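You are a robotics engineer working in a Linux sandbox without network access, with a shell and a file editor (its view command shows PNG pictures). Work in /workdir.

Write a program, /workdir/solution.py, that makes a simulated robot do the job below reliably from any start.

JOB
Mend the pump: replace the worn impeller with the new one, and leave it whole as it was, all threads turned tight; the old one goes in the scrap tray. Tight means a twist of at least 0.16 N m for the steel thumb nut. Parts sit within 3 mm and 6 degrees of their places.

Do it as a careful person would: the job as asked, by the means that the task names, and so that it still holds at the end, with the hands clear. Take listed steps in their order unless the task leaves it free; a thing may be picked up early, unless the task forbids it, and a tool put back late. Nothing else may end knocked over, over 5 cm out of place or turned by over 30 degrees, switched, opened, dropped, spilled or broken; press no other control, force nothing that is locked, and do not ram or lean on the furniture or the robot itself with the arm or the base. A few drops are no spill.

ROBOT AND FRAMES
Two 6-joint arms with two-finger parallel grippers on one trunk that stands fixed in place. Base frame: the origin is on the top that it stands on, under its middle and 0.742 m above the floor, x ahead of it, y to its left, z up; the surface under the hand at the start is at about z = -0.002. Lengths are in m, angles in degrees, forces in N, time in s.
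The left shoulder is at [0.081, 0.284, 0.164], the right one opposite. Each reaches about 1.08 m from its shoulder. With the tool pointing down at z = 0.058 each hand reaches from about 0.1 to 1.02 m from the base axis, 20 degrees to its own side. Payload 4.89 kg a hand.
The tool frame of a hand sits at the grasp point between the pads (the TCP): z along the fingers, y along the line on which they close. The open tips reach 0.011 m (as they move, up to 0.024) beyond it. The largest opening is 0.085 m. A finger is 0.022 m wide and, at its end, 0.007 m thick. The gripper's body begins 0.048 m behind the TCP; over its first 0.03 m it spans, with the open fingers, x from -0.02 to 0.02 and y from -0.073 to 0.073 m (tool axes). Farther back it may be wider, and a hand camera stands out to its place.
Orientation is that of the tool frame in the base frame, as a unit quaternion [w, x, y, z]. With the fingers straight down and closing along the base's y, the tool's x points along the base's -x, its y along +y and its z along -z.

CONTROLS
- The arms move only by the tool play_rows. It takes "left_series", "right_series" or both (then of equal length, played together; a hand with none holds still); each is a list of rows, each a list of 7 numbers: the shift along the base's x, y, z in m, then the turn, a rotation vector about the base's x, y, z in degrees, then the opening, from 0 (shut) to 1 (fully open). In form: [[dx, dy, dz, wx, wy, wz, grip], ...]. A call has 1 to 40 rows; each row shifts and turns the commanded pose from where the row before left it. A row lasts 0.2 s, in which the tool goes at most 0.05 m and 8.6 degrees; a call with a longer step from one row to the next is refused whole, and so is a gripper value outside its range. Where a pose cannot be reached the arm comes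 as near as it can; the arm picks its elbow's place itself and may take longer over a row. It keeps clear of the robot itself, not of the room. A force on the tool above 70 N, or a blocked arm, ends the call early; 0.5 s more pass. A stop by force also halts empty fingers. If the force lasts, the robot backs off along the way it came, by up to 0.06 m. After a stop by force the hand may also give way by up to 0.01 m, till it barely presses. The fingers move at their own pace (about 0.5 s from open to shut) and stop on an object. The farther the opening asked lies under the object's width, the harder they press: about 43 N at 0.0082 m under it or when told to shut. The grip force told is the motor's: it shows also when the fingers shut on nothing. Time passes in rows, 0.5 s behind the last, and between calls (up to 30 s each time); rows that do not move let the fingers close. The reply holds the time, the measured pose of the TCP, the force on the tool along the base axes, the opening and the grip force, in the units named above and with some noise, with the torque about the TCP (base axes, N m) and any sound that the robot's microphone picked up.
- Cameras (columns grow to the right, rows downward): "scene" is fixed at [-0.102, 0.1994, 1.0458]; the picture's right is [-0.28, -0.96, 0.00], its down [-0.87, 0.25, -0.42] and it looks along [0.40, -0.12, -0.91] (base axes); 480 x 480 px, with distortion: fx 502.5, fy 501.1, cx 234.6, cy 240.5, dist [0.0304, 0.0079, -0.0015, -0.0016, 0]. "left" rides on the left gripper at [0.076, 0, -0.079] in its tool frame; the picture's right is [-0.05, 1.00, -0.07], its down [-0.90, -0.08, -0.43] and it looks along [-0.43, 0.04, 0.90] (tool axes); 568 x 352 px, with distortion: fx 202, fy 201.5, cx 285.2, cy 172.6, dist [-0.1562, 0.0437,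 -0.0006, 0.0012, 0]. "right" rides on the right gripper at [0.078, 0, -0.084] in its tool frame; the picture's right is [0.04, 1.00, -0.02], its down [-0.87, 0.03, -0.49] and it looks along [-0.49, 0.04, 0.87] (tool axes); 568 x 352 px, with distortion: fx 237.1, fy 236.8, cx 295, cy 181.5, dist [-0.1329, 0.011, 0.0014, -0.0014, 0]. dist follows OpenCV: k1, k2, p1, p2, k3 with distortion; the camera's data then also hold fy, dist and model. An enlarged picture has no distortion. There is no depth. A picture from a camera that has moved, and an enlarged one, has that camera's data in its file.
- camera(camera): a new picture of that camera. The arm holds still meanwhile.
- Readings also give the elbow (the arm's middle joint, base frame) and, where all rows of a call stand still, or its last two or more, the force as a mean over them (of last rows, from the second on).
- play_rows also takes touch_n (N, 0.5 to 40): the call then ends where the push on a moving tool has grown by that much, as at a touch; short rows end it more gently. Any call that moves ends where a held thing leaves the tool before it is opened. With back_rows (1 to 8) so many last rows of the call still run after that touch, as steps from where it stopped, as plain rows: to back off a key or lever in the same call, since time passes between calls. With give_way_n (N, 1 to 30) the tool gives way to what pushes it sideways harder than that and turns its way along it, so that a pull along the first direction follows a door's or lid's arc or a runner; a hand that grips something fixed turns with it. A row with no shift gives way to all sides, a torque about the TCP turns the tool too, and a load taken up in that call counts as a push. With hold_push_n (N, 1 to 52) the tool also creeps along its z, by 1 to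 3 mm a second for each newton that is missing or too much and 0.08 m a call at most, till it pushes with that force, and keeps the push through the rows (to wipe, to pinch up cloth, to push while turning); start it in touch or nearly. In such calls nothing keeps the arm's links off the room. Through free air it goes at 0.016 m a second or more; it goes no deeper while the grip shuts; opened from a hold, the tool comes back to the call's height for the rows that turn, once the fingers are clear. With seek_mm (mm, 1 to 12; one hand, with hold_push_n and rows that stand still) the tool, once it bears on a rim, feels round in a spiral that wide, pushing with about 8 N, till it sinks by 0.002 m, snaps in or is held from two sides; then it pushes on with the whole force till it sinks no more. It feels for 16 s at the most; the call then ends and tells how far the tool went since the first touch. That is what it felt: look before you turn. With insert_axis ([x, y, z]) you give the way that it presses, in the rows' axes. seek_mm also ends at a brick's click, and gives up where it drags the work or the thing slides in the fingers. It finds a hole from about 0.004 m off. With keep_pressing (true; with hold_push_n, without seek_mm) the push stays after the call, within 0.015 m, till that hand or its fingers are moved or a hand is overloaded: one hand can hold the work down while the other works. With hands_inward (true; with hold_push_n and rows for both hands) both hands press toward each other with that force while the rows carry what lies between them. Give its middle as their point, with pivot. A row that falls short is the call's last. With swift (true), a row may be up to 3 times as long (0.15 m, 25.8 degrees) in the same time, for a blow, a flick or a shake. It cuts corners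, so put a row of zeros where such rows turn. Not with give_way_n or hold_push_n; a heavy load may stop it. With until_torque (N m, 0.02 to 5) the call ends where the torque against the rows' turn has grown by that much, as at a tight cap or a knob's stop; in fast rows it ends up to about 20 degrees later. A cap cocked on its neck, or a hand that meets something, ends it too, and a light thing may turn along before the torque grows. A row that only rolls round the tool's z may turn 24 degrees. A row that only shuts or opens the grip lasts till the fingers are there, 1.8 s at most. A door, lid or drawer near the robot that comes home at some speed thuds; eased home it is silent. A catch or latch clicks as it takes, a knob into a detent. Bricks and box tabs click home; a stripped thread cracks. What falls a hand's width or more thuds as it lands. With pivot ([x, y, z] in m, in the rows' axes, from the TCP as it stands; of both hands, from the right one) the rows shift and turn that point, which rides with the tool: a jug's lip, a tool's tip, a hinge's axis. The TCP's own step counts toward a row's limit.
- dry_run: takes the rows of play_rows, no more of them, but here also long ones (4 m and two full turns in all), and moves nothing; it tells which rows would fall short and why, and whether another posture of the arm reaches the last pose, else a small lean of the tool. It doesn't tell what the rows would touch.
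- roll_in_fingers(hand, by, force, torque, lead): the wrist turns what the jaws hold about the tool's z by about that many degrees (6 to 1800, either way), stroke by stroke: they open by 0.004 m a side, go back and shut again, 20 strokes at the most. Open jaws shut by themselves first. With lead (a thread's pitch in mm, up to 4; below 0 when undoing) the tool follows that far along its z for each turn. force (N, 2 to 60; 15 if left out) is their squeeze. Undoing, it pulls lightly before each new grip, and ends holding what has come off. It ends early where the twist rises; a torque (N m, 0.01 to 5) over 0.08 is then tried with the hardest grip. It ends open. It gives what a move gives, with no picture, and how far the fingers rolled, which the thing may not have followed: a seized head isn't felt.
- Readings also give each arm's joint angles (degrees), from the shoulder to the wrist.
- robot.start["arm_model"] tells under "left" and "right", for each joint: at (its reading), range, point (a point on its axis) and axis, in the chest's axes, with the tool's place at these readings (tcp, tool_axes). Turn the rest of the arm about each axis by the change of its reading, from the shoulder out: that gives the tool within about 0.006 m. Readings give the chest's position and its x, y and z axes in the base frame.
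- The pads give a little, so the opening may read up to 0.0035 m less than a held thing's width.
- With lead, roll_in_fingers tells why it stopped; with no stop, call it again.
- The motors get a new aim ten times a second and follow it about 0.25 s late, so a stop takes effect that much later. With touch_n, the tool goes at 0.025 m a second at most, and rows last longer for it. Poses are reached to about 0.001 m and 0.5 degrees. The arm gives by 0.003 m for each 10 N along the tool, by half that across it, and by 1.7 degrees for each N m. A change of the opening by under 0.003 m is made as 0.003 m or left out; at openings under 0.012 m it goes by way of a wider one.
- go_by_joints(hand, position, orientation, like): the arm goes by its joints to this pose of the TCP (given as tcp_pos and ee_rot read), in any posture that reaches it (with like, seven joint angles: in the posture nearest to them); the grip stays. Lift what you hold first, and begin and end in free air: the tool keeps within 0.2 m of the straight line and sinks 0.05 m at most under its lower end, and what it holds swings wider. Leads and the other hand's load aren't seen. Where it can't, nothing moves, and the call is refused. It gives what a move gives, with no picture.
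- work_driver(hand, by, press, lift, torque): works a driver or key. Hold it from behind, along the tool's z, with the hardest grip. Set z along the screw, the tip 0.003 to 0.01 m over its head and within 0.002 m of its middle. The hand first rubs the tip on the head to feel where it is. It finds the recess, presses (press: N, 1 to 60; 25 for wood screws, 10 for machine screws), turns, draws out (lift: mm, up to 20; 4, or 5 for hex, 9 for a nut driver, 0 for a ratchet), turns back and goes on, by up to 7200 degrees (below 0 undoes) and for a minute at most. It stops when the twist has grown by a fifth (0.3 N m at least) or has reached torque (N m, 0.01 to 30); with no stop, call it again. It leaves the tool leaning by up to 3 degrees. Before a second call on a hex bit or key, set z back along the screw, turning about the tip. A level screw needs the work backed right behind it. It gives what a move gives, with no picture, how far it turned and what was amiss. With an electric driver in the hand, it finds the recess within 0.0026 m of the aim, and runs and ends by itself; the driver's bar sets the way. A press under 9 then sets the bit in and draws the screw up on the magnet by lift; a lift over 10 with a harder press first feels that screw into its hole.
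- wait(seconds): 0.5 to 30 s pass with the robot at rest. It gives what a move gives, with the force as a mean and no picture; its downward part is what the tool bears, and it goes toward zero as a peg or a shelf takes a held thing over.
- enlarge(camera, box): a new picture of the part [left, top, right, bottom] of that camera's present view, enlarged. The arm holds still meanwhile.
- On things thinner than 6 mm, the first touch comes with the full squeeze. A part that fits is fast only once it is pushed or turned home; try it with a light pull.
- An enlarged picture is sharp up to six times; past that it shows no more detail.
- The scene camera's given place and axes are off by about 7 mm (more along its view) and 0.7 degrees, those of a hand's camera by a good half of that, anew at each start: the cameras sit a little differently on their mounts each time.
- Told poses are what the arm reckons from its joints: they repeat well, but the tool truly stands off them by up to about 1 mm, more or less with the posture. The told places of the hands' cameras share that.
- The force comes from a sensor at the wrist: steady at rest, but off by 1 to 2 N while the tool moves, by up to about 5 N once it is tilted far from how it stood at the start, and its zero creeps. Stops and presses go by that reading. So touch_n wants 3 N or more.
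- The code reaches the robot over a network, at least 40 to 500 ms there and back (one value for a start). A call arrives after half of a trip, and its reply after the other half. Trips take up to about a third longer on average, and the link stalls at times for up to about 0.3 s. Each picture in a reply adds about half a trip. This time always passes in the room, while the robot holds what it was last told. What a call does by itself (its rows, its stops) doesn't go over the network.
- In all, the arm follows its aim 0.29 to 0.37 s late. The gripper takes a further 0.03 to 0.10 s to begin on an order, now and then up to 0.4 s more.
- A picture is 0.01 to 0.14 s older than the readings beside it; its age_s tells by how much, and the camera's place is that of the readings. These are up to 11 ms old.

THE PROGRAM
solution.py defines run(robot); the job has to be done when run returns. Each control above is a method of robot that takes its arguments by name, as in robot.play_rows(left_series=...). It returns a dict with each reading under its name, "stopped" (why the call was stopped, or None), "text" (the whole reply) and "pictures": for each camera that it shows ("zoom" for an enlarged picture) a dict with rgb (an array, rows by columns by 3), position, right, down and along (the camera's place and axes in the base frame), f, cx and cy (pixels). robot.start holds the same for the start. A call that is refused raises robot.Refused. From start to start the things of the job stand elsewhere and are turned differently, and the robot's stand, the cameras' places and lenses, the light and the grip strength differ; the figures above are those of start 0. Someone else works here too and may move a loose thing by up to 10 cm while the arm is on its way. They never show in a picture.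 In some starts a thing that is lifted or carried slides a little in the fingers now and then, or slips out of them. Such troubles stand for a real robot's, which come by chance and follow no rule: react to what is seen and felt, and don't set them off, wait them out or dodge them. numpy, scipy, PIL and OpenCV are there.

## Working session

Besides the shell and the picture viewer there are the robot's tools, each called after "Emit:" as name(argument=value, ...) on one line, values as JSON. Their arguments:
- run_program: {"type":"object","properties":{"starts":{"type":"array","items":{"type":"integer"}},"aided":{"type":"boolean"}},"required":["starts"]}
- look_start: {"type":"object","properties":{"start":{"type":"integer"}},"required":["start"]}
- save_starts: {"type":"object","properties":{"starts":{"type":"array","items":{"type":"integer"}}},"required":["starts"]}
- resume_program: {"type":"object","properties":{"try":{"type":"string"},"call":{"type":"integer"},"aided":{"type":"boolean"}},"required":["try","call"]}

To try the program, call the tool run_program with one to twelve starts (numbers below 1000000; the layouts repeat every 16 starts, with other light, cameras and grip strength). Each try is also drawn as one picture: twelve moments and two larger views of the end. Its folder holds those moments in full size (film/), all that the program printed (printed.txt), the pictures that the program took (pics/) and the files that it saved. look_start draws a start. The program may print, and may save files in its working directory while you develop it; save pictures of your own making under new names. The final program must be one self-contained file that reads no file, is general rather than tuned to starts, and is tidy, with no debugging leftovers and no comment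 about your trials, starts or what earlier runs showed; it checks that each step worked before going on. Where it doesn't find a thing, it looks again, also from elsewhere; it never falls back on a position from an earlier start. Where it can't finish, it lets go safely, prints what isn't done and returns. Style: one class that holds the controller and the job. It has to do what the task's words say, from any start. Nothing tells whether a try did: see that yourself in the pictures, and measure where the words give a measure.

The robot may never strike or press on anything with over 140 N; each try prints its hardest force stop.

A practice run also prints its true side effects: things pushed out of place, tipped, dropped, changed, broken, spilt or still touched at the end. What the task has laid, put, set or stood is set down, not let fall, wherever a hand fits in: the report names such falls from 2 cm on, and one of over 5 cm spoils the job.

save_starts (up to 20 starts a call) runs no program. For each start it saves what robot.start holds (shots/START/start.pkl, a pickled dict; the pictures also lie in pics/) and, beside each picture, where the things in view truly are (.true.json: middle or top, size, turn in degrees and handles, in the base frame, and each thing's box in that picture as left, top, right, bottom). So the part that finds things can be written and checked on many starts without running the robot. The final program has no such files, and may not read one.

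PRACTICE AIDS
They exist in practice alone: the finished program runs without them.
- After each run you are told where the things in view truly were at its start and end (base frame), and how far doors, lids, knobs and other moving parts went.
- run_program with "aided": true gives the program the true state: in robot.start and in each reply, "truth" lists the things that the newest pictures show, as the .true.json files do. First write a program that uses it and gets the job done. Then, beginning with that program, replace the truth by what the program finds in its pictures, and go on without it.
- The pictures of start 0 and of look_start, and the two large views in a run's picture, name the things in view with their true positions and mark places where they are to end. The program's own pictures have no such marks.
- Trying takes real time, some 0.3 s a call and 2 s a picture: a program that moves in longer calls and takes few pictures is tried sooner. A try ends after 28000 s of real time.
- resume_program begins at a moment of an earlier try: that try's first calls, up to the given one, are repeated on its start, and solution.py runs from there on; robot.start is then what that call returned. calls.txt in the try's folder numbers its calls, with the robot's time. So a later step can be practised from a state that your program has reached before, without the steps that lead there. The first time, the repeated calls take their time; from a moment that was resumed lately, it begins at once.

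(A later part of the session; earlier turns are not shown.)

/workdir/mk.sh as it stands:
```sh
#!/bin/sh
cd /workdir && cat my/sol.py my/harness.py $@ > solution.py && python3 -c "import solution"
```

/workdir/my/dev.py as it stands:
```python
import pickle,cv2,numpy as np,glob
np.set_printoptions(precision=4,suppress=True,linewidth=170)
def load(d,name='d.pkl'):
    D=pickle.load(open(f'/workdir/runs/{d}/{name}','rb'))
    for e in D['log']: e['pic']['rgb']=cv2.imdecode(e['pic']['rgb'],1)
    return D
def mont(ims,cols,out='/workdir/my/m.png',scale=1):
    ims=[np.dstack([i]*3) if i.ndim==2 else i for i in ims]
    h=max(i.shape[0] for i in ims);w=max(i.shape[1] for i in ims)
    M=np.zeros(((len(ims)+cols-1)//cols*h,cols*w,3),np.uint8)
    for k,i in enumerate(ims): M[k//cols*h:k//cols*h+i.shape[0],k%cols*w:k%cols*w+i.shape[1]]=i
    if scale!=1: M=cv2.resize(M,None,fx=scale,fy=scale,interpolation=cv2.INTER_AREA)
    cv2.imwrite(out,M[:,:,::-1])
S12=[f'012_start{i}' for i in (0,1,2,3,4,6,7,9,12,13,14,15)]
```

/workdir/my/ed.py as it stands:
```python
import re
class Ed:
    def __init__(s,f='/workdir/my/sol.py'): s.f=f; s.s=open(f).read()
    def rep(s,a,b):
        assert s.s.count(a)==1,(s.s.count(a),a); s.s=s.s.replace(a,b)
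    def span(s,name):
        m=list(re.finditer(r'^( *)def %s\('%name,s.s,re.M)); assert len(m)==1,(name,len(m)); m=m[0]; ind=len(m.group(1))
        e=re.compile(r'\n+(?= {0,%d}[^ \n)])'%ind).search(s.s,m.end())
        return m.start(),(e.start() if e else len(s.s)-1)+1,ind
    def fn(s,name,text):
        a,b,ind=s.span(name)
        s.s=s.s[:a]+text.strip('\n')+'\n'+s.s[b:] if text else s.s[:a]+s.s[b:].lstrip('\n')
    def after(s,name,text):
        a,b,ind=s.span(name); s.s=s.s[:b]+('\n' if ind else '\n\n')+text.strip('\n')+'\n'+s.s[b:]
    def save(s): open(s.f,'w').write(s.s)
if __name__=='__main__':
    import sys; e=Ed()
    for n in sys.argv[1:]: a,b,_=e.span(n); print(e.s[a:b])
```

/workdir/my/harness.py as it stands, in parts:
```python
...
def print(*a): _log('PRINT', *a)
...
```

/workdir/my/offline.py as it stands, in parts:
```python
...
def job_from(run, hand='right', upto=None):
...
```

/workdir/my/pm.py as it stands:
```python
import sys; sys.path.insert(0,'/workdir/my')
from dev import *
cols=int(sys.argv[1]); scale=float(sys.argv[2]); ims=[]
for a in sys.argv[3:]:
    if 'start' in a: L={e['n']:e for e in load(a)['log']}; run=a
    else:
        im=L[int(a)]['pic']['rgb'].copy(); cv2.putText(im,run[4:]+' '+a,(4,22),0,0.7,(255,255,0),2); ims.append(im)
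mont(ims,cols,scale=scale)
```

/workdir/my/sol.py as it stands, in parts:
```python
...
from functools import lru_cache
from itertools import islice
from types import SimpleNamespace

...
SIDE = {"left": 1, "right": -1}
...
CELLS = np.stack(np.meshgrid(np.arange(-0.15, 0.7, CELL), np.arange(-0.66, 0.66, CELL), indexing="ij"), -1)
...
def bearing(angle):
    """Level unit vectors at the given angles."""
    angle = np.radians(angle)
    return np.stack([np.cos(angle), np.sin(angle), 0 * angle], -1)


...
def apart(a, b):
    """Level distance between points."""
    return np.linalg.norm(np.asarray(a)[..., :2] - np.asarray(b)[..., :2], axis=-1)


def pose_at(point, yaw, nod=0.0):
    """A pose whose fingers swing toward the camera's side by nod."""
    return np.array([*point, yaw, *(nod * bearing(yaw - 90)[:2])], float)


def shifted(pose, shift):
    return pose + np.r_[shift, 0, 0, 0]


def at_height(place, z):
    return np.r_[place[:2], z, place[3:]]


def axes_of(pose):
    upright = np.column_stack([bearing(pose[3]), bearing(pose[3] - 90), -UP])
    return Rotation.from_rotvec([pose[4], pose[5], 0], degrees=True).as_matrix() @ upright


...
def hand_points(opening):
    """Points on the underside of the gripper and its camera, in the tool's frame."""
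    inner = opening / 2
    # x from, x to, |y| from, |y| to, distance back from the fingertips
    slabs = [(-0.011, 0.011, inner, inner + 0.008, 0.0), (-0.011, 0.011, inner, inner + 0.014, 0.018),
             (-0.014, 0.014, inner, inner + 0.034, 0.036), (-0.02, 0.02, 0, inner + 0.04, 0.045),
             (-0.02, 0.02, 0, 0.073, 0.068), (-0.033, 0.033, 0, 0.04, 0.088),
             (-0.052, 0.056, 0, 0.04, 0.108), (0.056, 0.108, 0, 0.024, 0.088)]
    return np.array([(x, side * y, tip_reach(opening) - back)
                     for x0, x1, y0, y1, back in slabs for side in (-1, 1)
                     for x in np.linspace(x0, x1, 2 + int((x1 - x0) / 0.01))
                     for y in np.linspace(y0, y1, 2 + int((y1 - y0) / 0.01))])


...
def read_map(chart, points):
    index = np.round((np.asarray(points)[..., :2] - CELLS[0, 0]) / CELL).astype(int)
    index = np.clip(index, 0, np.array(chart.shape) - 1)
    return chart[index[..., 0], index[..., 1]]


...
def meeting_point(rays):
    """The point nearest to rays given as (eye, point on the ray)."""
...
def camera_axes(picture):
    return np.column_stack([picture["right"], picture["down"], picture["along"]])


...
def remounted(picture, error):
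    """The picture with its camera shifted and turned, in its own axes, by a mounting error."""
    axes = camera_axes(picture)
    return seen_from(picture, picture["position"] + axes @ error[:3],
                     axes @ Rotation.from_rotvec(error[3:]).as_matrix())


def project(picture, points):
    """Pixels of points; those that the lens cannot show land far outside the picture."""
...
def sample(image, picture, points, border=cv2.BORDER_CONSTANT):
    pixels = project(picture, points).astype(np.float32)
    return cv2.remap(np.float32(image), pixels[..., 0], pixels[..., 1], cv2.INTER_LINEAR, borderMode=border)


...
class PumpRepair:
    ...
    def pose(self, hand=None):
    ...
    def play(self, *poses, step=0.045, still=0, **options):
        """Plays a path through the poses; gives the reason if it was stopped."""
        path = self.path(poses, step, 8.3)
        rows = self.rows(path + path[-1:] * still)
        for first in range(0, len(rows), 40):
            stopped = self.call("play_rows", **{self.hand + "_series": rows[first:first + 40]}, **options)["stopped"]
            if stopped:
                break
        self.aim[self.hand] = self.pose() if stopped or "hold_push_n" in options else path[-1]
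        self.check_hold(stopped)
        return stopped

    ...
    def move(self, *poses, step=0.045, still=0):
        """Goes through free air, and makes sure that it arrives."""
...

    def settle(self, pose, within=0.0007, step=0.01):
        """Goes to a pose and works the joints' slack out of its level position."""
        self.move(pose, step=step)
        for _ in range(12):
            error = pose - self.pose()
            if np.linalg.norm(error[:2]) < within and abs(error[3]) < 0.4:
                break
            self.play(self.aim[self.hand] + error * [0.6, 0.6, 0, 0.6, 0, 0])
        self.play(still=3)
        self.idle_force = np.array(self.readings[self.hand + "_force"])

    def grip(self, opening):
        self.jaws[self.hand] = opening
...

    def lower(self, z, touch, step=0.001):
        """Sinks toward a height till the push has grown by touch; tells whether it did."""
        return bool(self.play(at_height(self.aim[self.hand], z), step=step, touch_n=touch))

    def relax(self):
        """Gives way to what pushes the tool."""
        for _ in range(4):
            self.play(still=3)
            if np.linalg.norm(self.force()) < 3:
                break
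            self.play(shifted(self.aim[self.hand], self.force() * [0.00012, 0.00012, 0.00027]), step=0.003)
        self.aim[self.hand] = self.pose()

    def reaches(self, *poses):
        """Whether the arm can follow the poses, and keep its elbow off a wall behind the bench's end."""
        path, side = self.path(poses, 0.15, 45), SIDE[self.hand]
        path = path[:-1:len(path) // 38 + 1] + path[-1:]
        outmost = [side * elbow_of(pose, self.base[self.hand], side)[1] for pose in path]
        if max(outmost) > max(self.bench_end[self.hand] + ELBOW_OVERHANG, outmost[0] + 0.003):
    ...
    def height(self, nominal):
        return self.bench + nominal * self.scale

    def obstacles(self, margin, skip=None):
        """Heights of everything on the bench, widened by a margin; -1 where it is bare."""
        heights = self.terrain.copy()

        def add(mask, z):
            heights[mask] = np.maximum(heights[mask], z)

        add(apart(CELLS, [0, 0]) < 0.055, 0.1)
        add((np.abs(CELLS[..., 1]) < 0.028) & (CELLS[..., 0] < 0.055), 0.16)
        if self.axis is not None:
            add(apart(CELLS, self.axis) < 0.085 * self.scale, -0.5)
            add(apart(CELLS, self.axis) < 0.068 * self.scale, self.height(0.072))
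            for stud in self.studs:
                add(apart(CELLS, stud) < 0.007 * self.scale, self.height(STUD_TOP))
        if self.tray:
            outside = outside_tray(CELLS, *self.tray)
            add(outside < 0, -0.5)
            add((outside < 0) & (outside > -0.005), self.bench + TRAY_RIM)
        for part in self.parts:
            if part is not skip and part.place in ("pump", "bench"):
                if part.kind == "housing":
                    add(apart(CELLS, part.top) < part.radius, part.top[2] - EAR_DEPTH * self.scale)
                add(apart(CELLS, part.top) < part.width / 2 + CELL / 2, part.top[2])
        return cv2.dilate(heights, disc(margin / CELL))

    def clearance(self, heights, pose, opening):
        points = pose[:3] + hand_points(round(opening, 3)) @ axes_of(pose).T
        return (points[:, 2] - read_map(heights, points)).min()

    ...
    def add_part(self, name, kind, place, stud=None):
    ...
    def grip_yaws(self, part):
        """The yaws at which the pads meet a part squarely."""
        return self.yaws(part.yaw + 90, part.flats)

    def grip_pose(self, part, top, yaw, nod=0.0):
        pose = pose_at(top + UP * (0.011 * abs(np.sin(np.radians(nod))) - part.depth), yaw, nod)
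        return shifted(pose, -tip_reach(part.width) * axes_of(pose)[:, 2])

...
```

View /workdir/runs/017_start6/film.png

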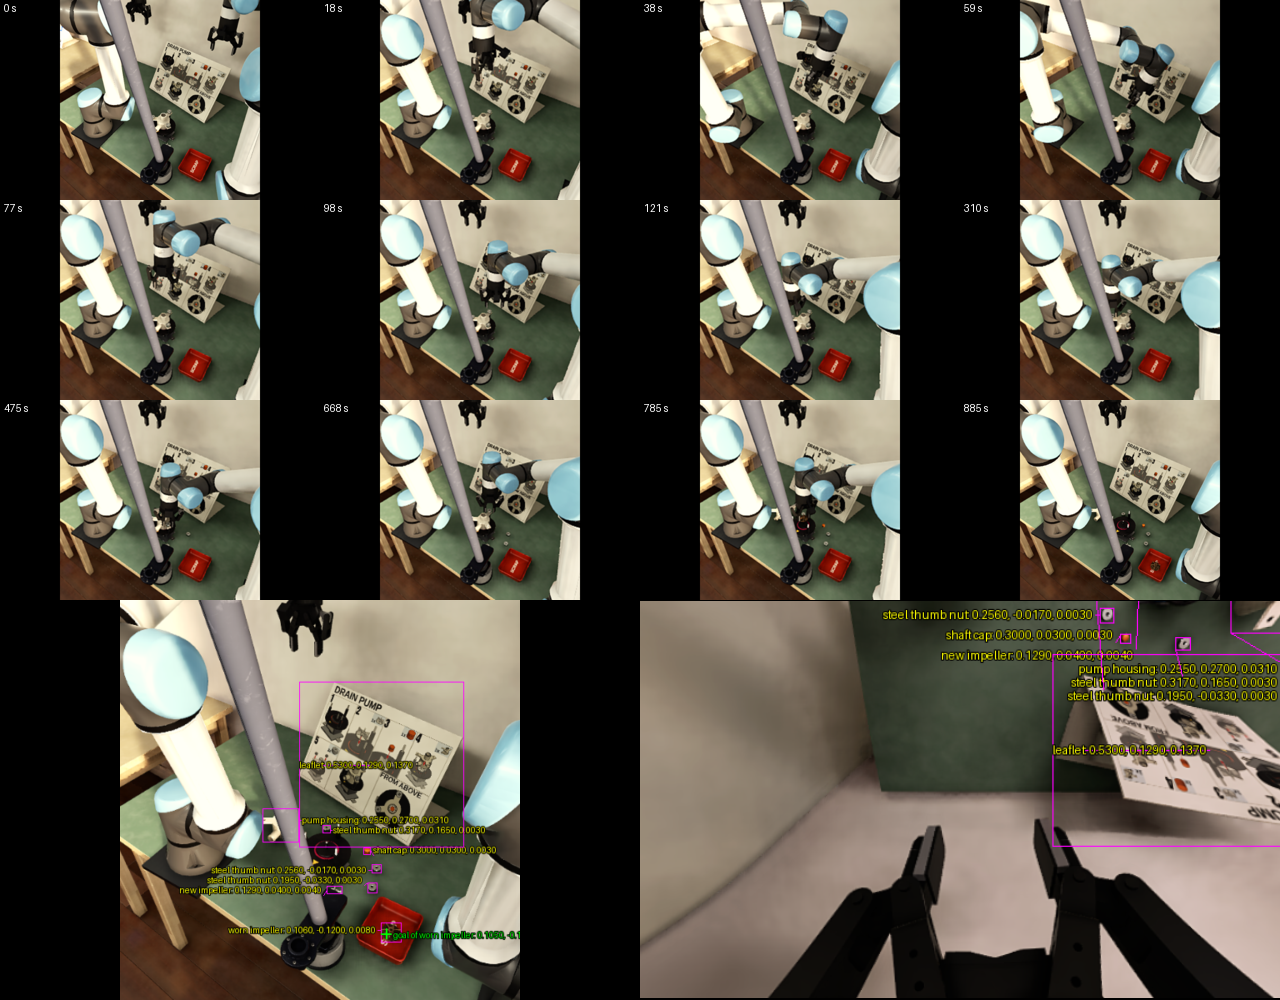

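```bash
cd /workdir; cat my/offline.py; python3 - <<'EOF'
import pickle
d=pickle.load(open('runs/017_start6/d.pkl','rb'))
print([(p['n'],p['tag'][0]) for p in d['log']][:12])
EOF
python3 my/pm.py 2 1.2 017_start6 10 12 14 16
```

```text
import sys; sys.path.insert(0,'/workdir/my')
from dev import *
import sol; from sol import *
def job_from(run, hand='right', upto=None):
    D=load(run); L=D['log']
    j=PumpRepair.__new__(PumpRepair)
    sv=[e for e in L if 'survey' in e['tag']][:7]
    pics=[e['pic'] for e in sv]
    j.views=[(e['hand'],*v) for e,v in zip(sv,zip(pics,bench_masks(pics)))]
    j.mount_error={'left':np.zeros(6),'right':np.zeros(6)}; j.mount_error[L[-1]['hand']]=L[-1]['err']
    j.hand=L[-1]['hand']; j.scale=L[-1]['scale']; j.parts=[]; j.held=None
    j.base={'left':np.array([0.06,0.42,0]),'right':np.array([0.06,-0.42,0])}
    T={}
    for e in L[:8]:
        for o in e['truth'] or []: T.setdefault(o['name'],o)
    c=np.array(T['shaft cap']['centre']); j.axis=c; j.bench=T['new impeller']['centre'][2]-0.008*j.scale
    j.studs=c+0.055*j.scale*bearing(T['shaft cap']['yaw']+90+np.array([0,120,240.]))
    j.map_bench(); return j,L
[(3, 'survey'), (6, 'survey'), (8, 'survey'), (10, 'survey'), (12, 'survey'), (14, 'survey'), (16, 'survey'), (18, 'survey'), (21, 'find_pump'), (25, 'calibrate'), (26, 'calibrate'), (27, 'calibrate')]
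```

View /workdir/my/m.png

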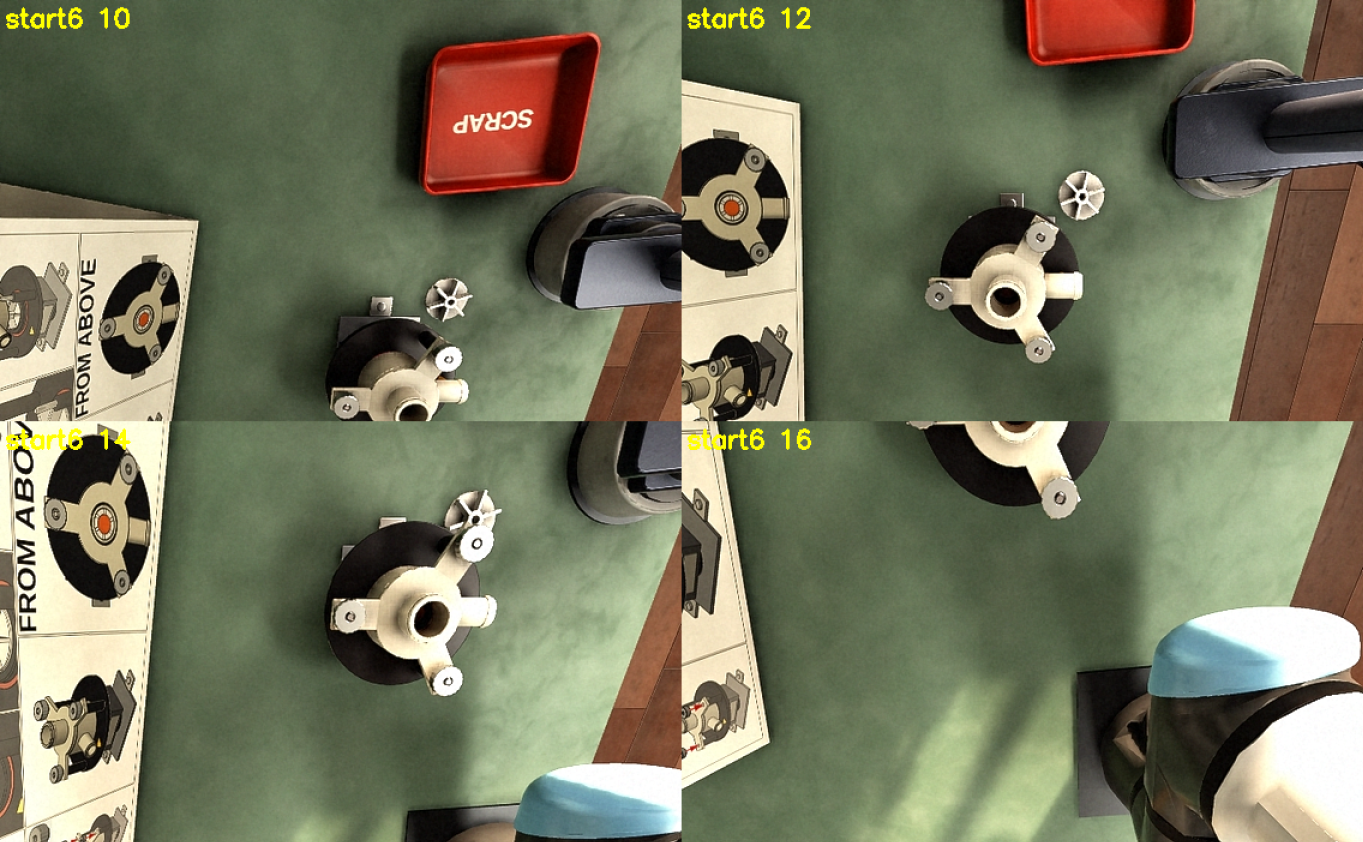

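```bash
cd /workdir; sed -i 's/\[:7\]/[:8]/' my/offline.py; sed -i "s/    j.map_bench(); return/    j.bench_end={'left':.49,'right':.49}; j.map_bench(); return/" my/offline.py; cat > my/t20.py <<'EOF'
from offline import *
j,L=job_from('017_start6')
ims=[]
for e in L:
    if e['n'] in (10,14):
        p=remounted(e['pic'],j.mount_error['right'] if j.hand=='right' else [x for x in L if x['hand']=='right'][-1]['err'])
        im=cv2.resize(p['rgb'],None,fx=2,fy=2)
        def ring(c,r,z,col):
            for q in project(p,at_height(np.array(c[:3],float),z)+r*bearing(np.arange(0,360,4.))): cv2.circle(im,tuple(int(v*2+.5) for v in q),1,col,-1)
        ring(j.axis,0.068*j.scale,j.height(0.072),(255,255,0)); ring(j.axis,0.062*j.scale,j.height(0.072),(0,255,255))
        ring([0,0,0],0.055,0,(255,0,255)); ring([0,0,0],0.055,0.1,(0,255,0))
        ims.append(im)
cv2.imwrite('/workdir/my/m.png',np.vstack(ims)[...,::-1])
print(j.scale,j.bench)
EOF
cd my; python3 t20.py
```

```text
0.9525843964515152 -0.0036206751716121215
```

View /workdir/my/m.png

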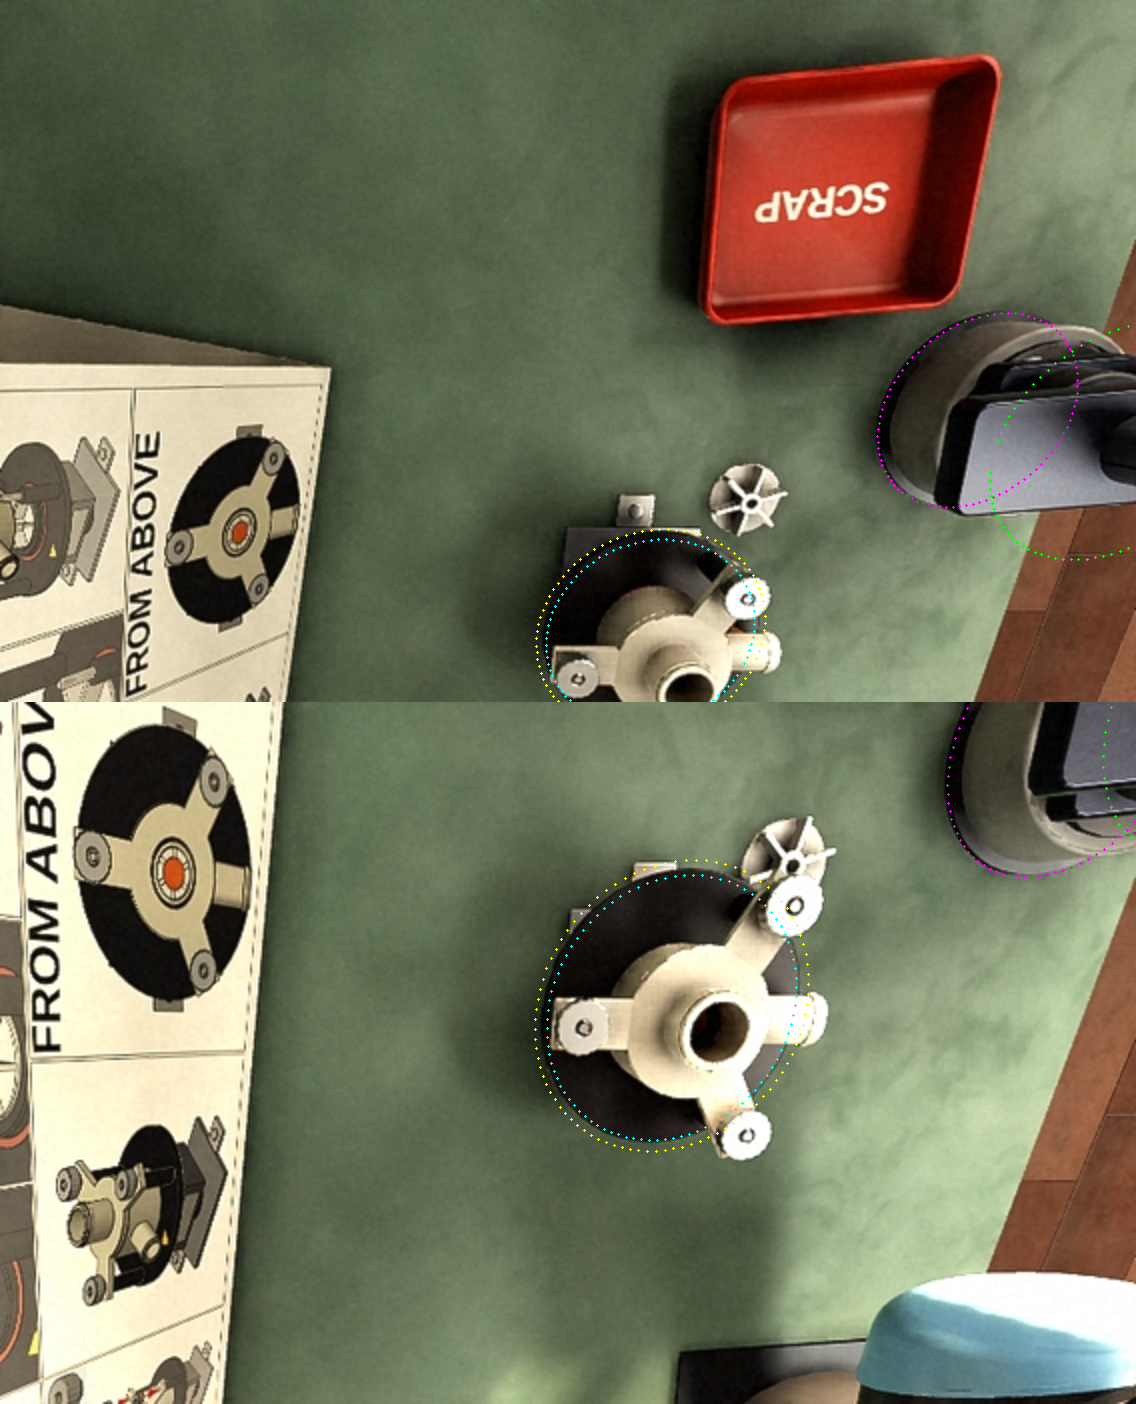

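```bash
cd /workdir/my; cp sol.py sol_v2.py; cat > e21.py <<'EOF'
from ed import *
e=Ed()
e.rep('from itertools import islice\n','')
e.rep('''            if stopped:
                raise RuntimeError(f"the arm was stopped''','''            if stopped and "left the tool" not in stopped:
                raise RuntimeError(f"the arm was stopped''')
e.fn('settle','''
    def settle(self, pose, within=0.0007, step=0.01):
        """Goes to a pose and works the joints' slack out of its level position and its turn."""
        self.move(pose, step=step)
        for slack in np.linspace(1, 1.8, 12):
            error = pose - self.pose()
            if np.linalg.norm(error[:2]) < slack * within and np.abs(error[3:]).max() < slack * 0.4:
                break
            self.play(self.aim[self.hand] + error * [0.6, 0.6, 0, 0.6, 0.5, 0.5])
        self.play(still=3)
        self.idle_force = np.array(self.readings[self.hand + "_force"])
''')
e.fn('lower','''
    def lower(self, z, touch, step=0.001):
        """Sinks toward a height till the push has grown by touch; tells whether it did."""
        if not self.play(at_height(self.aim[self.hand], z), step=step, touch_n=touch) and self.pose()[2] < z + 0.0025:
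            return False
        self.aim[self.hand] = self.pose()
        return True

    def feed(self, z, push):
        """Pushes down step by step, giving way sideways, till a height or a force is reached."""
        for _ in range(30):
            force = self.force()
            if force[2] > push or self.pose()[2] < z:
                break
            sideways = 0.0001 * (force[:2] - np.clip(force[:2], -1.5, 1.5))
            self.play(shifted(self.aim[self.hand], [*sideways, -min(0.0002 * push, 0.003)]), still=2)
        self.relax()
''')
e.rep('''        add(apart(CELLS, [0, 0]) < 0.055, 0.1)
''','''        add(apart(CELLS, [0, 0]) < 0.055, 0.06)
        add(apart(CELLS, [0, 0]) < 0.046, 0.1)
''')
e.rep('< 0.068 * self.scale, self.height(0.072))','< 0.065 * self.scale, self.height(0.072))')
e.rep('apart(CELLS, stud) < 0.007 * self.scale','apart(CELLS, stud) < 0.005 * self.scale')
e.save()
EOF
python3 e21.py; cat > t21.py <<'EOF'
from offline import *
j,L=job_from('017_start6'); j.pump_yaw=-4.9
p=j.add_part('new','impeller','bench')
res={}
for d in (0.085,0.093,0.1,0.11):
  row=''
  for a in range(0,360,20):
    worst=0
    for vy in (0,13,30,45):
        p.top=at_height(j.axis+d*bearing(a),j.bench+p.height); p.yaw=vy; best=9
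        H={m:j.obstacles(m,p) for m in (0.003,0)}
        for rank,(m,nods,skews) in enumerate([(0.003,[0],[0]),(0.003,[15,-15,30,-30],[0]),(0.003,[0,15,-15,30,-30],[15,-15]),(0,[0,15,-15,30,-30],[0,15,-15]),(0.003,[0,15,-15,30,-30],[30])]):
            for j.hand in SIDE:
                if any(j.clearance(H[m],j.grip_pose(p,p.top,y+s,n),p.width+0.01)>0.001 for n in nods for s in skews for y in j.grip_yaws(p)): best=min(best,rank)
            if best<9: break
        worst=max(worst,best)
    row+=str(worst)
  print(d,row)
p.top=np.array([0.1293,0.0402,0.0109]); p.yaw=13
for m in (0.006,0.003,0):
  H=j.obstacles(m,p)
  print(m,[(y,n) for y in range(13,373,15) for n in (0,15,-15,30,-30) if j.clearance(H,j.grip_pose(p,p.top,y,n),p.width+0.01)>0.001])
EOF
python3 t21.py
```

```text
0.085 211111111294111111
0.093 111111111139111111
0.1 110011110193111011
0.11 100001110133110001
0.006 []
0.003 []
0 []
```

```bash
cd /workdir/my; cat > t22.py <<'EOF'
from offline import *
j,L=job_from('017_start6'); j.pump_yaw=-4.9
p=j.add_part('new','impeller','bench'); print(j.studs, j.tray)
p.top=np.array([0.1293,0.0402,0.0109]); p.yaw=13
H=j.obstacles(0,p)
for y in (223,238,253,268,283):
  for n in (0,-15,-30):
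    pose=j.grip_pose(p,p.top,y,n); hp=hand_points(round(p.width+0.01,3)); pts=pose[:3]+hp@axes_of(pose).T
    c=pts[:,2]-read_map(H,pts); i=c.argmin(); print(y,n,(c<0).sum(),c[i].round(3),hp[i].round(3),pts[i].round(3),np.unique(read_map(H,pts[c<0])).round(3))
im=np.uint8(np.clip(H*800+40,0,255)); cv2.imwrite('m.png',cv2.resize(im[::-1,::-1],None,fx=2,fy=2,interpolation=0))
EOF
python3 t22.py
```

```text
[[0.2532 0.0944 0.089 ]
 [0.1789 0.1465 0.089 ]
 [0.1709 0.0561 0.089 ]] [array([ 0.105 , -0.12  ,  0.0214]), 0]
223 0 10 -0.073 [ 0.082  0.024 -0.068] [0.053 0.002 0.087] [0.118 0.16 ]
223 -15 19 -0.099 [ 0.099  0.024 -0.068] [ 0.026 -0.023  0.061] [0.06 0.1  0.16]
223 -30 40 -0.125 [ 0.091  0.024 -0.068] [ 0.023 -0.026  0.035] [0.06 0.1  0.16]
238 0 2 -0.03 [-0.033 -0.024 -0.068] [0.167 0.055 0.087] [0.118]
238 -15 1 -0.068 [ 0.056  0.04  -0.088] [ 0.052 -0.009  0.092] [0.16]
238 -30 7 -0.106 [ 0.02   0.055 -0.048] [0.055 0.025 0.054] [0.06 0.16]
253 0 6 -0.03 [-0.024 -0.032 -0.068] [0.167 0.053 0.087] [0.065 0.118]
253 -15 1 -0.097 [ 0.02   0.073 -0.048] [0.049 0.026 0.063] [0.16]
253 -30 6 -0.126 [ 0.02   0.066 -0.025] [0.054 0.021 0.034] [0.16]
268 0 23 -0.082 [-0.014 -0.043 -0.016] [0.173 0.053 0.035] [0.065 0.118]
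268 -15 8 -0.097 [ 0.02   0.073 -0.048] [0.055 0.005 0.063] [0.065 0.16 ]
268 -30 5 -0.106 [ 0.02   0.073 -0.048] [ 0.055 -0.009  0.054] [0.16]
283 0 38 -0.1 [-0.004 -0.04   0.002] [0.167 0.053 0.017] [0.065 0.118]
283 -15 24 -0.095 [-0.011 -0.04   0.002] [0.167 0.055 0.022] [0.065 0.118]
283 -30 11 -0.059 [-0.004 -0.034  0.02 ] [0.162 0.05  0.006] [0.065]
```

View /workdir/my/m.png

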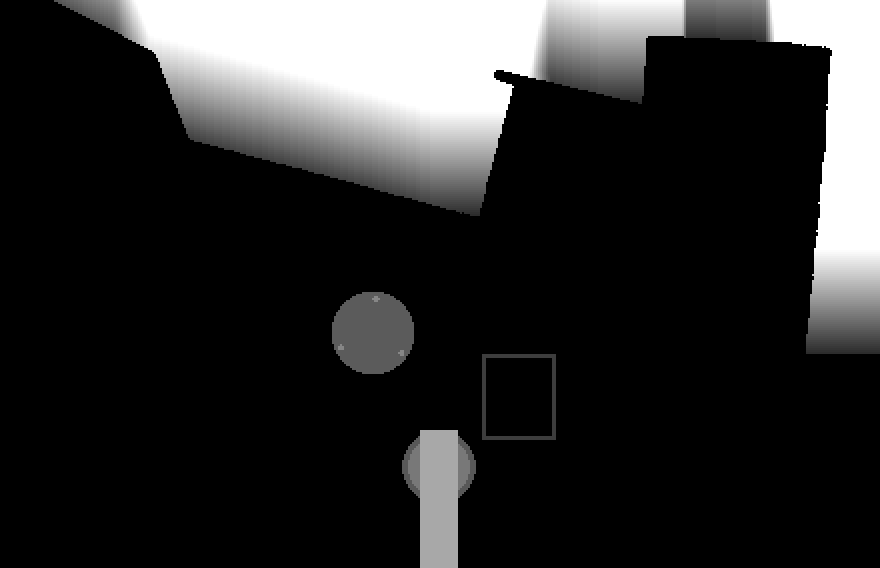

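```bash
cd /workdir/my; cat > t23.py <<'EOF'
from offline import *
j,L=job_from('017_start6')
err=[x for x in L if x['hand']=='right'][-1]['err']
P={e['n']:remounted(e['pic'],err) for e in L if e['n']<20}
def ray(n,u,v):
    p=P[n]; return p['position'], p['position']+camera_axes(p)@[(u-p['cx'])/p['f'],(v-p['cy'])/p['f'],1]
print(meeting_point([ray(10,958/2,401/2),ray(12,(1176-681)/1.2,98/1.2)]))
print(meeting_point([ray(10,961/2,513/2),ray(12,(1176-681)/1.2,175/1.2)]))
ims=[cv2.resize(P[n]['rgb'][:,368:],None,fx=2,fy=2) for n in (6,8,10,12)]
cv2.imwrite('m.png',np.hstack(ims)[...,::-1])
EOF
python3 t23.py
```

```text
[ 0.068  -0.0262  0.088 ]
[0.0712 0.0227 0.1107]
```

View /workdir/my/m.png

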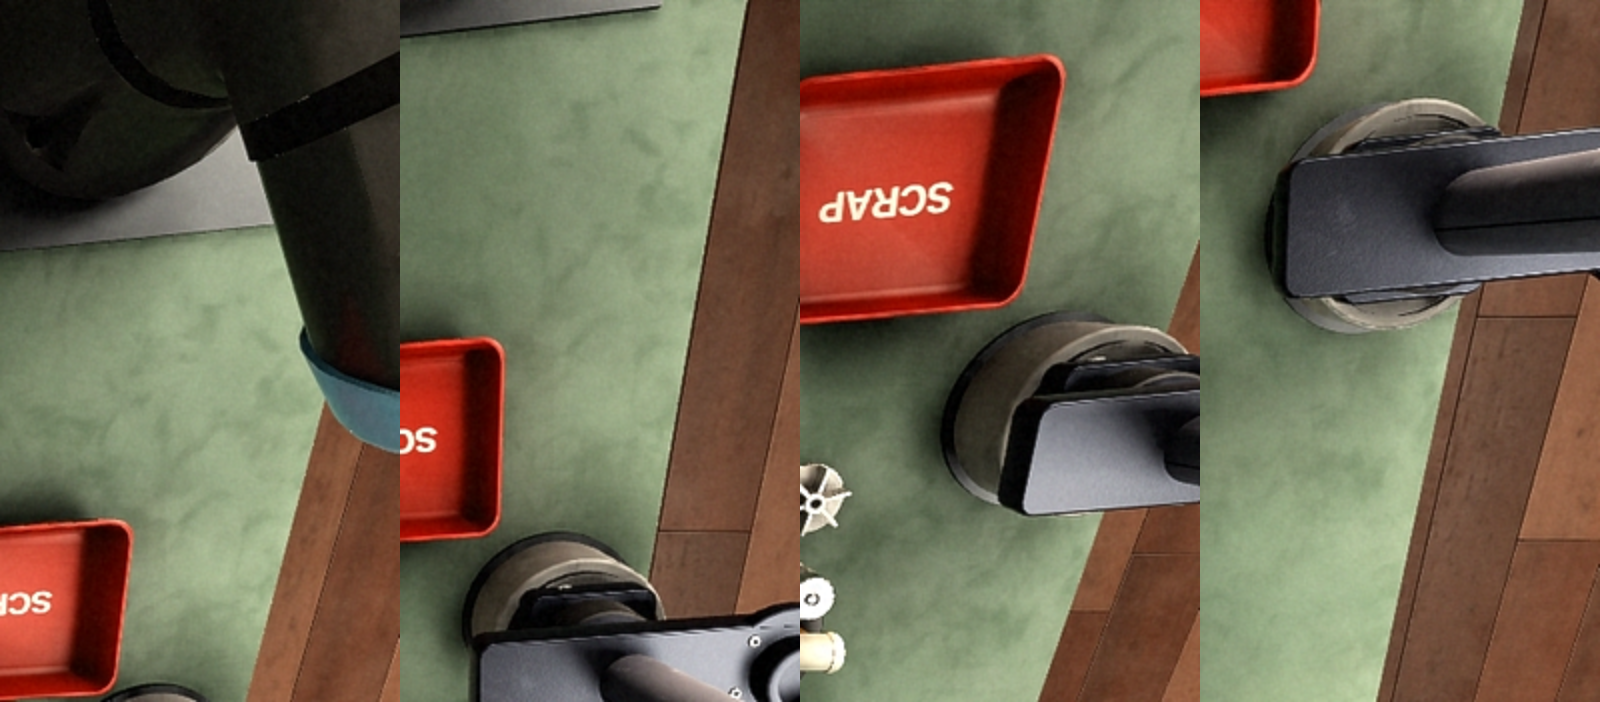

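```bash
cd /workdir/my; cat >> t23.py <<'EOF'
def r(n,x,y): return ray(n,368+(x%400)/2,y/2)
print(meeting_point([r(8,482,643),r(10,1030,402),r(12,1290,170)]))
print(meeting_point([r(10,1023,516),r(12,1286,294)]))
print('pole',meeting_point([r(8,606,670),r(10,1165,455),r(12,1437,222)]))
print('low',meeting_point([r(8,530,597),r(10,1055,368)]))
EOF
python3 t23.py; cd ..; python3 - <<'EOF'
import json,glob,numpy as np
for s in sorted(int(x.split('/')[1]) for x in glob.glob('shots/*/start.pkl')):
    T={}
    for f in glob.glob(f'shots/{s}/pics/*.true.json'):
        d=json.load(open(f)); d=d if isinstance(d,list) else d.get('things',d.get('truth'))
        for o in d: T[o['name']]=o
    if 'new impeller' in T and 'pump housing' in T:
        a=np.array(T['new impeller']['centre']);b=np.array(T['pump housing']['centre']); print(s,s%16,a[:2],b[:2],np.linalg.norm((a-b)[:2]).round(3),end=' | ')
EOF
```

```text
[ 0.068  -0.0262  0.088 ]
[0.0712 0.0227 0.1107]
[ 0.0684 -0.0241  0.095 ]
[0.073  0.0235 0.1124]
pole [0.0022 0.001  0.0916]
low [ 0.029  -0.0319  0.0487]
0 0 [0.278 0.082] [0.188 0.055] 0.094 | 1 1 [0.348 0.12 ] [0.189 0.136] 0.16 | 2 2 [ 0.306 -0.07 ] [0.202 0.042] 0.153 | 3 3 [0.022 0.128] [0.176 0.151] 0.156 | 4 4 [ 0.219 -0.209] [ 0.174 -0.08 ] 0.137 | 5 5 [0.268 0.122] [0.176 0.015] 0.141 | 6 6 [0.129 0.04 ] [0.201 0.099] 0.093 | 7 7 [ 0.243 -0.177] [ 0.158 -0.114] 0.106 | 8 8 [0.308 0.072] [0.186 0.051] 0.124 | 10 10 [ 0.247 -0.066] [0.188 0.122] 0.197 | 11 11 [ 0.281 -0.077] [0.166 0.029] 0.156 | 12 12 [ 0.326 -0.085] [0.19  0.078] 0.212 | 13 13 [ 0.224 -0.044] [0.161 0.084] 0.143 | 14 14 [0.312 0.061] [0.21  0.136] 0.127 | 15 15 [0.129 0.187] [0.196 0.061] 0.143 | 16 0 [0.278 0.082] [0.188 0.055] 0.094 | 17 1 [0.348 0.12 ] [0.189 0.136] 0.16 | 18 2 [ 0.306 -0.07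 ] [0.202 0.042] 0.153 | 19 3 [0.022 0.128] [0.176 0.151] 0.156 | 20 4 [ 0.219 -0.209] [ 0.174 -0.08 ] 0.137 | 21 5 [0.268 0.122] [0.176 0.015] 0.141 | 23 7 [ 0.243 -0.177] [ 0.158 -0.114] 0.106 | 24 8 [0.308 0.072] [0.186 0.051] 0.124 | 25 9 [0.193 0.15 ] [0.182 0.03 ] 0.121 | 26 10 [ 0.247 -0.066] [0.188 0.122] 0.197 | 27 11 [ 0.281 -0.077] [0.166 0.029] 0.156 | 28 12 [ 0.326 -0.085] [0.19  0.078] 0.212 | 29 13 [ 0.224 -0.044] [0.161 0.084] 0.143 | 30 14 [0.312 0.061] [0.21  0.136] 0.127 | 31 15 [0.129 0.187] [0.196 0.061] 0.143 | 32 0 [0.278 0.082] [0.188 0.055] 0.094 | 35 3 [0.022 0.128] [0.176 0.151] 0.156 | 39 7 [ 0.243 -0.177] [ 0.158 -0.114] 0.106 | 51 3 [0.022 0.128] [0.176 0.151] 0.156 | 
```

```bash
cd /workdir/my; cat > e22.py <<'EOF'
from ed import *
e=Ed()
e.rep('''        add(apart(CELLS, [0, 0]) < 0.055, 0.06)
        add(apart(CELLS, [0, 0]) < 0.046, 0.1)
        add((np.abs(CELLS[..., 1]) < 0.028) & (CELLS[..., 0] < 0.055), 0.16)
''','''        add(apart(CELLS, [0, 0]) < 0.055, 0.06)
        add((np.abs(CELLS[..., 1]) < 0.026) & (CELLS[..., 0] < 0.071), 0.12)
''')
e.rep('(-0.033, 0.033, 0, 0.04, 0.088)','(-0.033, 0.033, 0, 0.04, 0.098)')
e.save()
EOF
python3 e22.py; cat > t22.py <<'EOF'
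from offline import *
j,L=job_from('017_start6'); j.pump_yaw=-4.9
p=j.add_part('new','impeller','bench')
p.top=np.array([0.1293,0.0402,0.0129]); p.yaw=13
Hs=[j.obstacles(m,p) for m in (0,0.003,0.006,0.009)]
for n in range(-30,31,5):
  print('%3d'%n,''.join(str(sum(j.clearance(H,j.grip_pose(p,p.top,y,n),p.width+0.01)>0.001 for H in Hs)) for y in range(0,360,5)).replace('0','.'))
EOF
python3 t22.py; cd ..; python3 - <<'EOF'
from PIL import Image
import glob
fs=sorted(glob.glob('runs/017_start6/film/*'));print(fs[:14])
ims=[Image.open(f) for f in fs[:12]]; print(ims[0].size)
a=Image.open('start0/pics/000_scene.png'); print(a.size)
EOF
```

```text
-30 ........................................................................
-25 ........................................................................
-20 ........................................................................
-15 ........................................................................
-10 ........................................................................
 -5 ........................................................................
  0 .........1..............................................................
  5 ........................................................................
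 10 ........................................................................
 15 ........................................................................
 20 ........................................................................
 25 ........................................................................
 30 ........................................................................
['runs/017_start6/film/00_0s.png', 'runs/017_start6/film/01_18s.png', 'runs/017_start6/film/02_38s.png', 'runs/017_start6/film/03_59s.png', 'runs/017_start6/film/04_77s.png', 'runs/017_start6/film/05_98s.png', 'runs/017_start6/film/06_121s.png', 'runs/017_start6/film/07_310s.png', 'runs/017_start6/film/08_475s.png', 'runs/017_start6/film/09_668s.png', 'runs/017_start6/film/10_785s.png', 'runs/017_start6/film/11_885s.png']
(640, 400)
(480, 480)
```

```bash
cd /workdir; cat > my/x_hand.py <<'EOF'
def _experiment(job):
    job.hand = "left"; job.move(pose_at([0.3, 0.3, 0.5], 90)); job.move(pose_at([0.3, 0.17, 0.45], 90, -65))
    k = 0
    for op in (0.052, 0.0):
      for yaw in (180, 270):
        job.hand = "right"; job.jaws["right"] = op; job.move(pose_at([0.3, -0.2, 0.33], yaw), still=3); p = job.pose()
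        job.hand = "left"; pic = job.robot.enlarge(camera="left", box=[195, 95, 375, 255])["pictures"]["zoom"]
        u, v = np.meshgrid(np.arange(-0.13, 0.13, 0.0005), np.arange(0.2, -0.04, -0.0005))
        im = np.uint8(np.clip(sample(pic["rgb"], pic, np.dstack([u, 0 * u, v]) + p[:3]) ** 0.6 * 10, 0, 255))
        im[::40, ::4] = (255, 255, 0); im[::4, 20::40] = (255, 255, 0); im[400] = (255, 0, 0); im[:, 260] = (255, 0, 0)
        cv2.imwrite(f"hand{k}.png", im[..., ::-1]); k += 1
    job.hand = "left"; job.move(pose_at([0.25, 0.17, 0.4], 90, -20), pose_at([0.08, 0.13, 0.25], 80, -35), still=3)
    pic = job.robot.enlarge(camera="left", box=[135, 100, 435, 340])["pictures"]["zoom"]
    im = np.uint8(np.clip(sample(pic["rgb"], pic, np.dstack([u, 0 * u + 0.025, v])) ** 0.6 * 10, 0, 255))
    im[::40, ::4] = (255, 255, 0); im[::4, 20::40] = (255, 255, 0); im[400] = (255, 0, 0); im[:, 260] = (255, 0, 0)
    cv2.imwrite("hand4.png", im[..., ::-1])
EOF
./mk.sh my/x_hand.py
```

```text
(no output)
```

Emit:
run_program(starts=[6], aided=true)

```text
start 6: the program ran to its end; ended at 24 s after 12 calls; force stops 0; side effects: none; picture: runs/020_start6/film.png
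truly, at the start (base frame, m): new impeller middle [0.129, 0.04, 0.004], turned -167.0 degrees; pump housing middle [0.201, 0.099, 0.097], turned -95.0 degrees; steel thumb nut middle [0.253, 0.094, 0.112], turned 179.0 degrees; steel thumb nut middle [0.179, 0.147, 0.111], turned -95.0 degrees; steel thumb nut middle [0.171, 0.056, 0.112], turned 108.0 degrees; scrap top [0.105, -0.118, 0.0], turned -1.0 degrees; leaflet middle [0.53, 0.129, 0.137], turned -105.0 degrees
truly, at the end (base frame, m): new impeller middle [0.129, 0.04, 0.004], turned -167.0 degrees; pump housing middle [0.201, 0.099, 0.097], turned -95.0 degrees; steel thumb nut middle [0.253, 0.094, 0.112], turned 179.0 degrees; steel thumb nut middle [0.179, 0.147, 0.111], turned -95.0 degrees; steel thumb nut middle [0.171, 0.056, 0.112], turned 108.0 degrees; scrap top [0.105, -0.118, 0.0], turned -1.0 degrees; scrap tray middle [0.105, -0.118, 0.011], turned -1.0 degrees
```

```bash
cd /workdir; python3 -c "
import cv2,glob,numpy as np
I=[cv2.imread(f) for f in sorted(glob.glob('runs/020_start6/hand*.png'))]; I+=[0*I[0]]*(6-len(I))
cv2.imwrite('my/m.png',np.vstack([np.hstack(I[:3]),np.hstack(I[3:])]))"
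```

```text
(no output)
```

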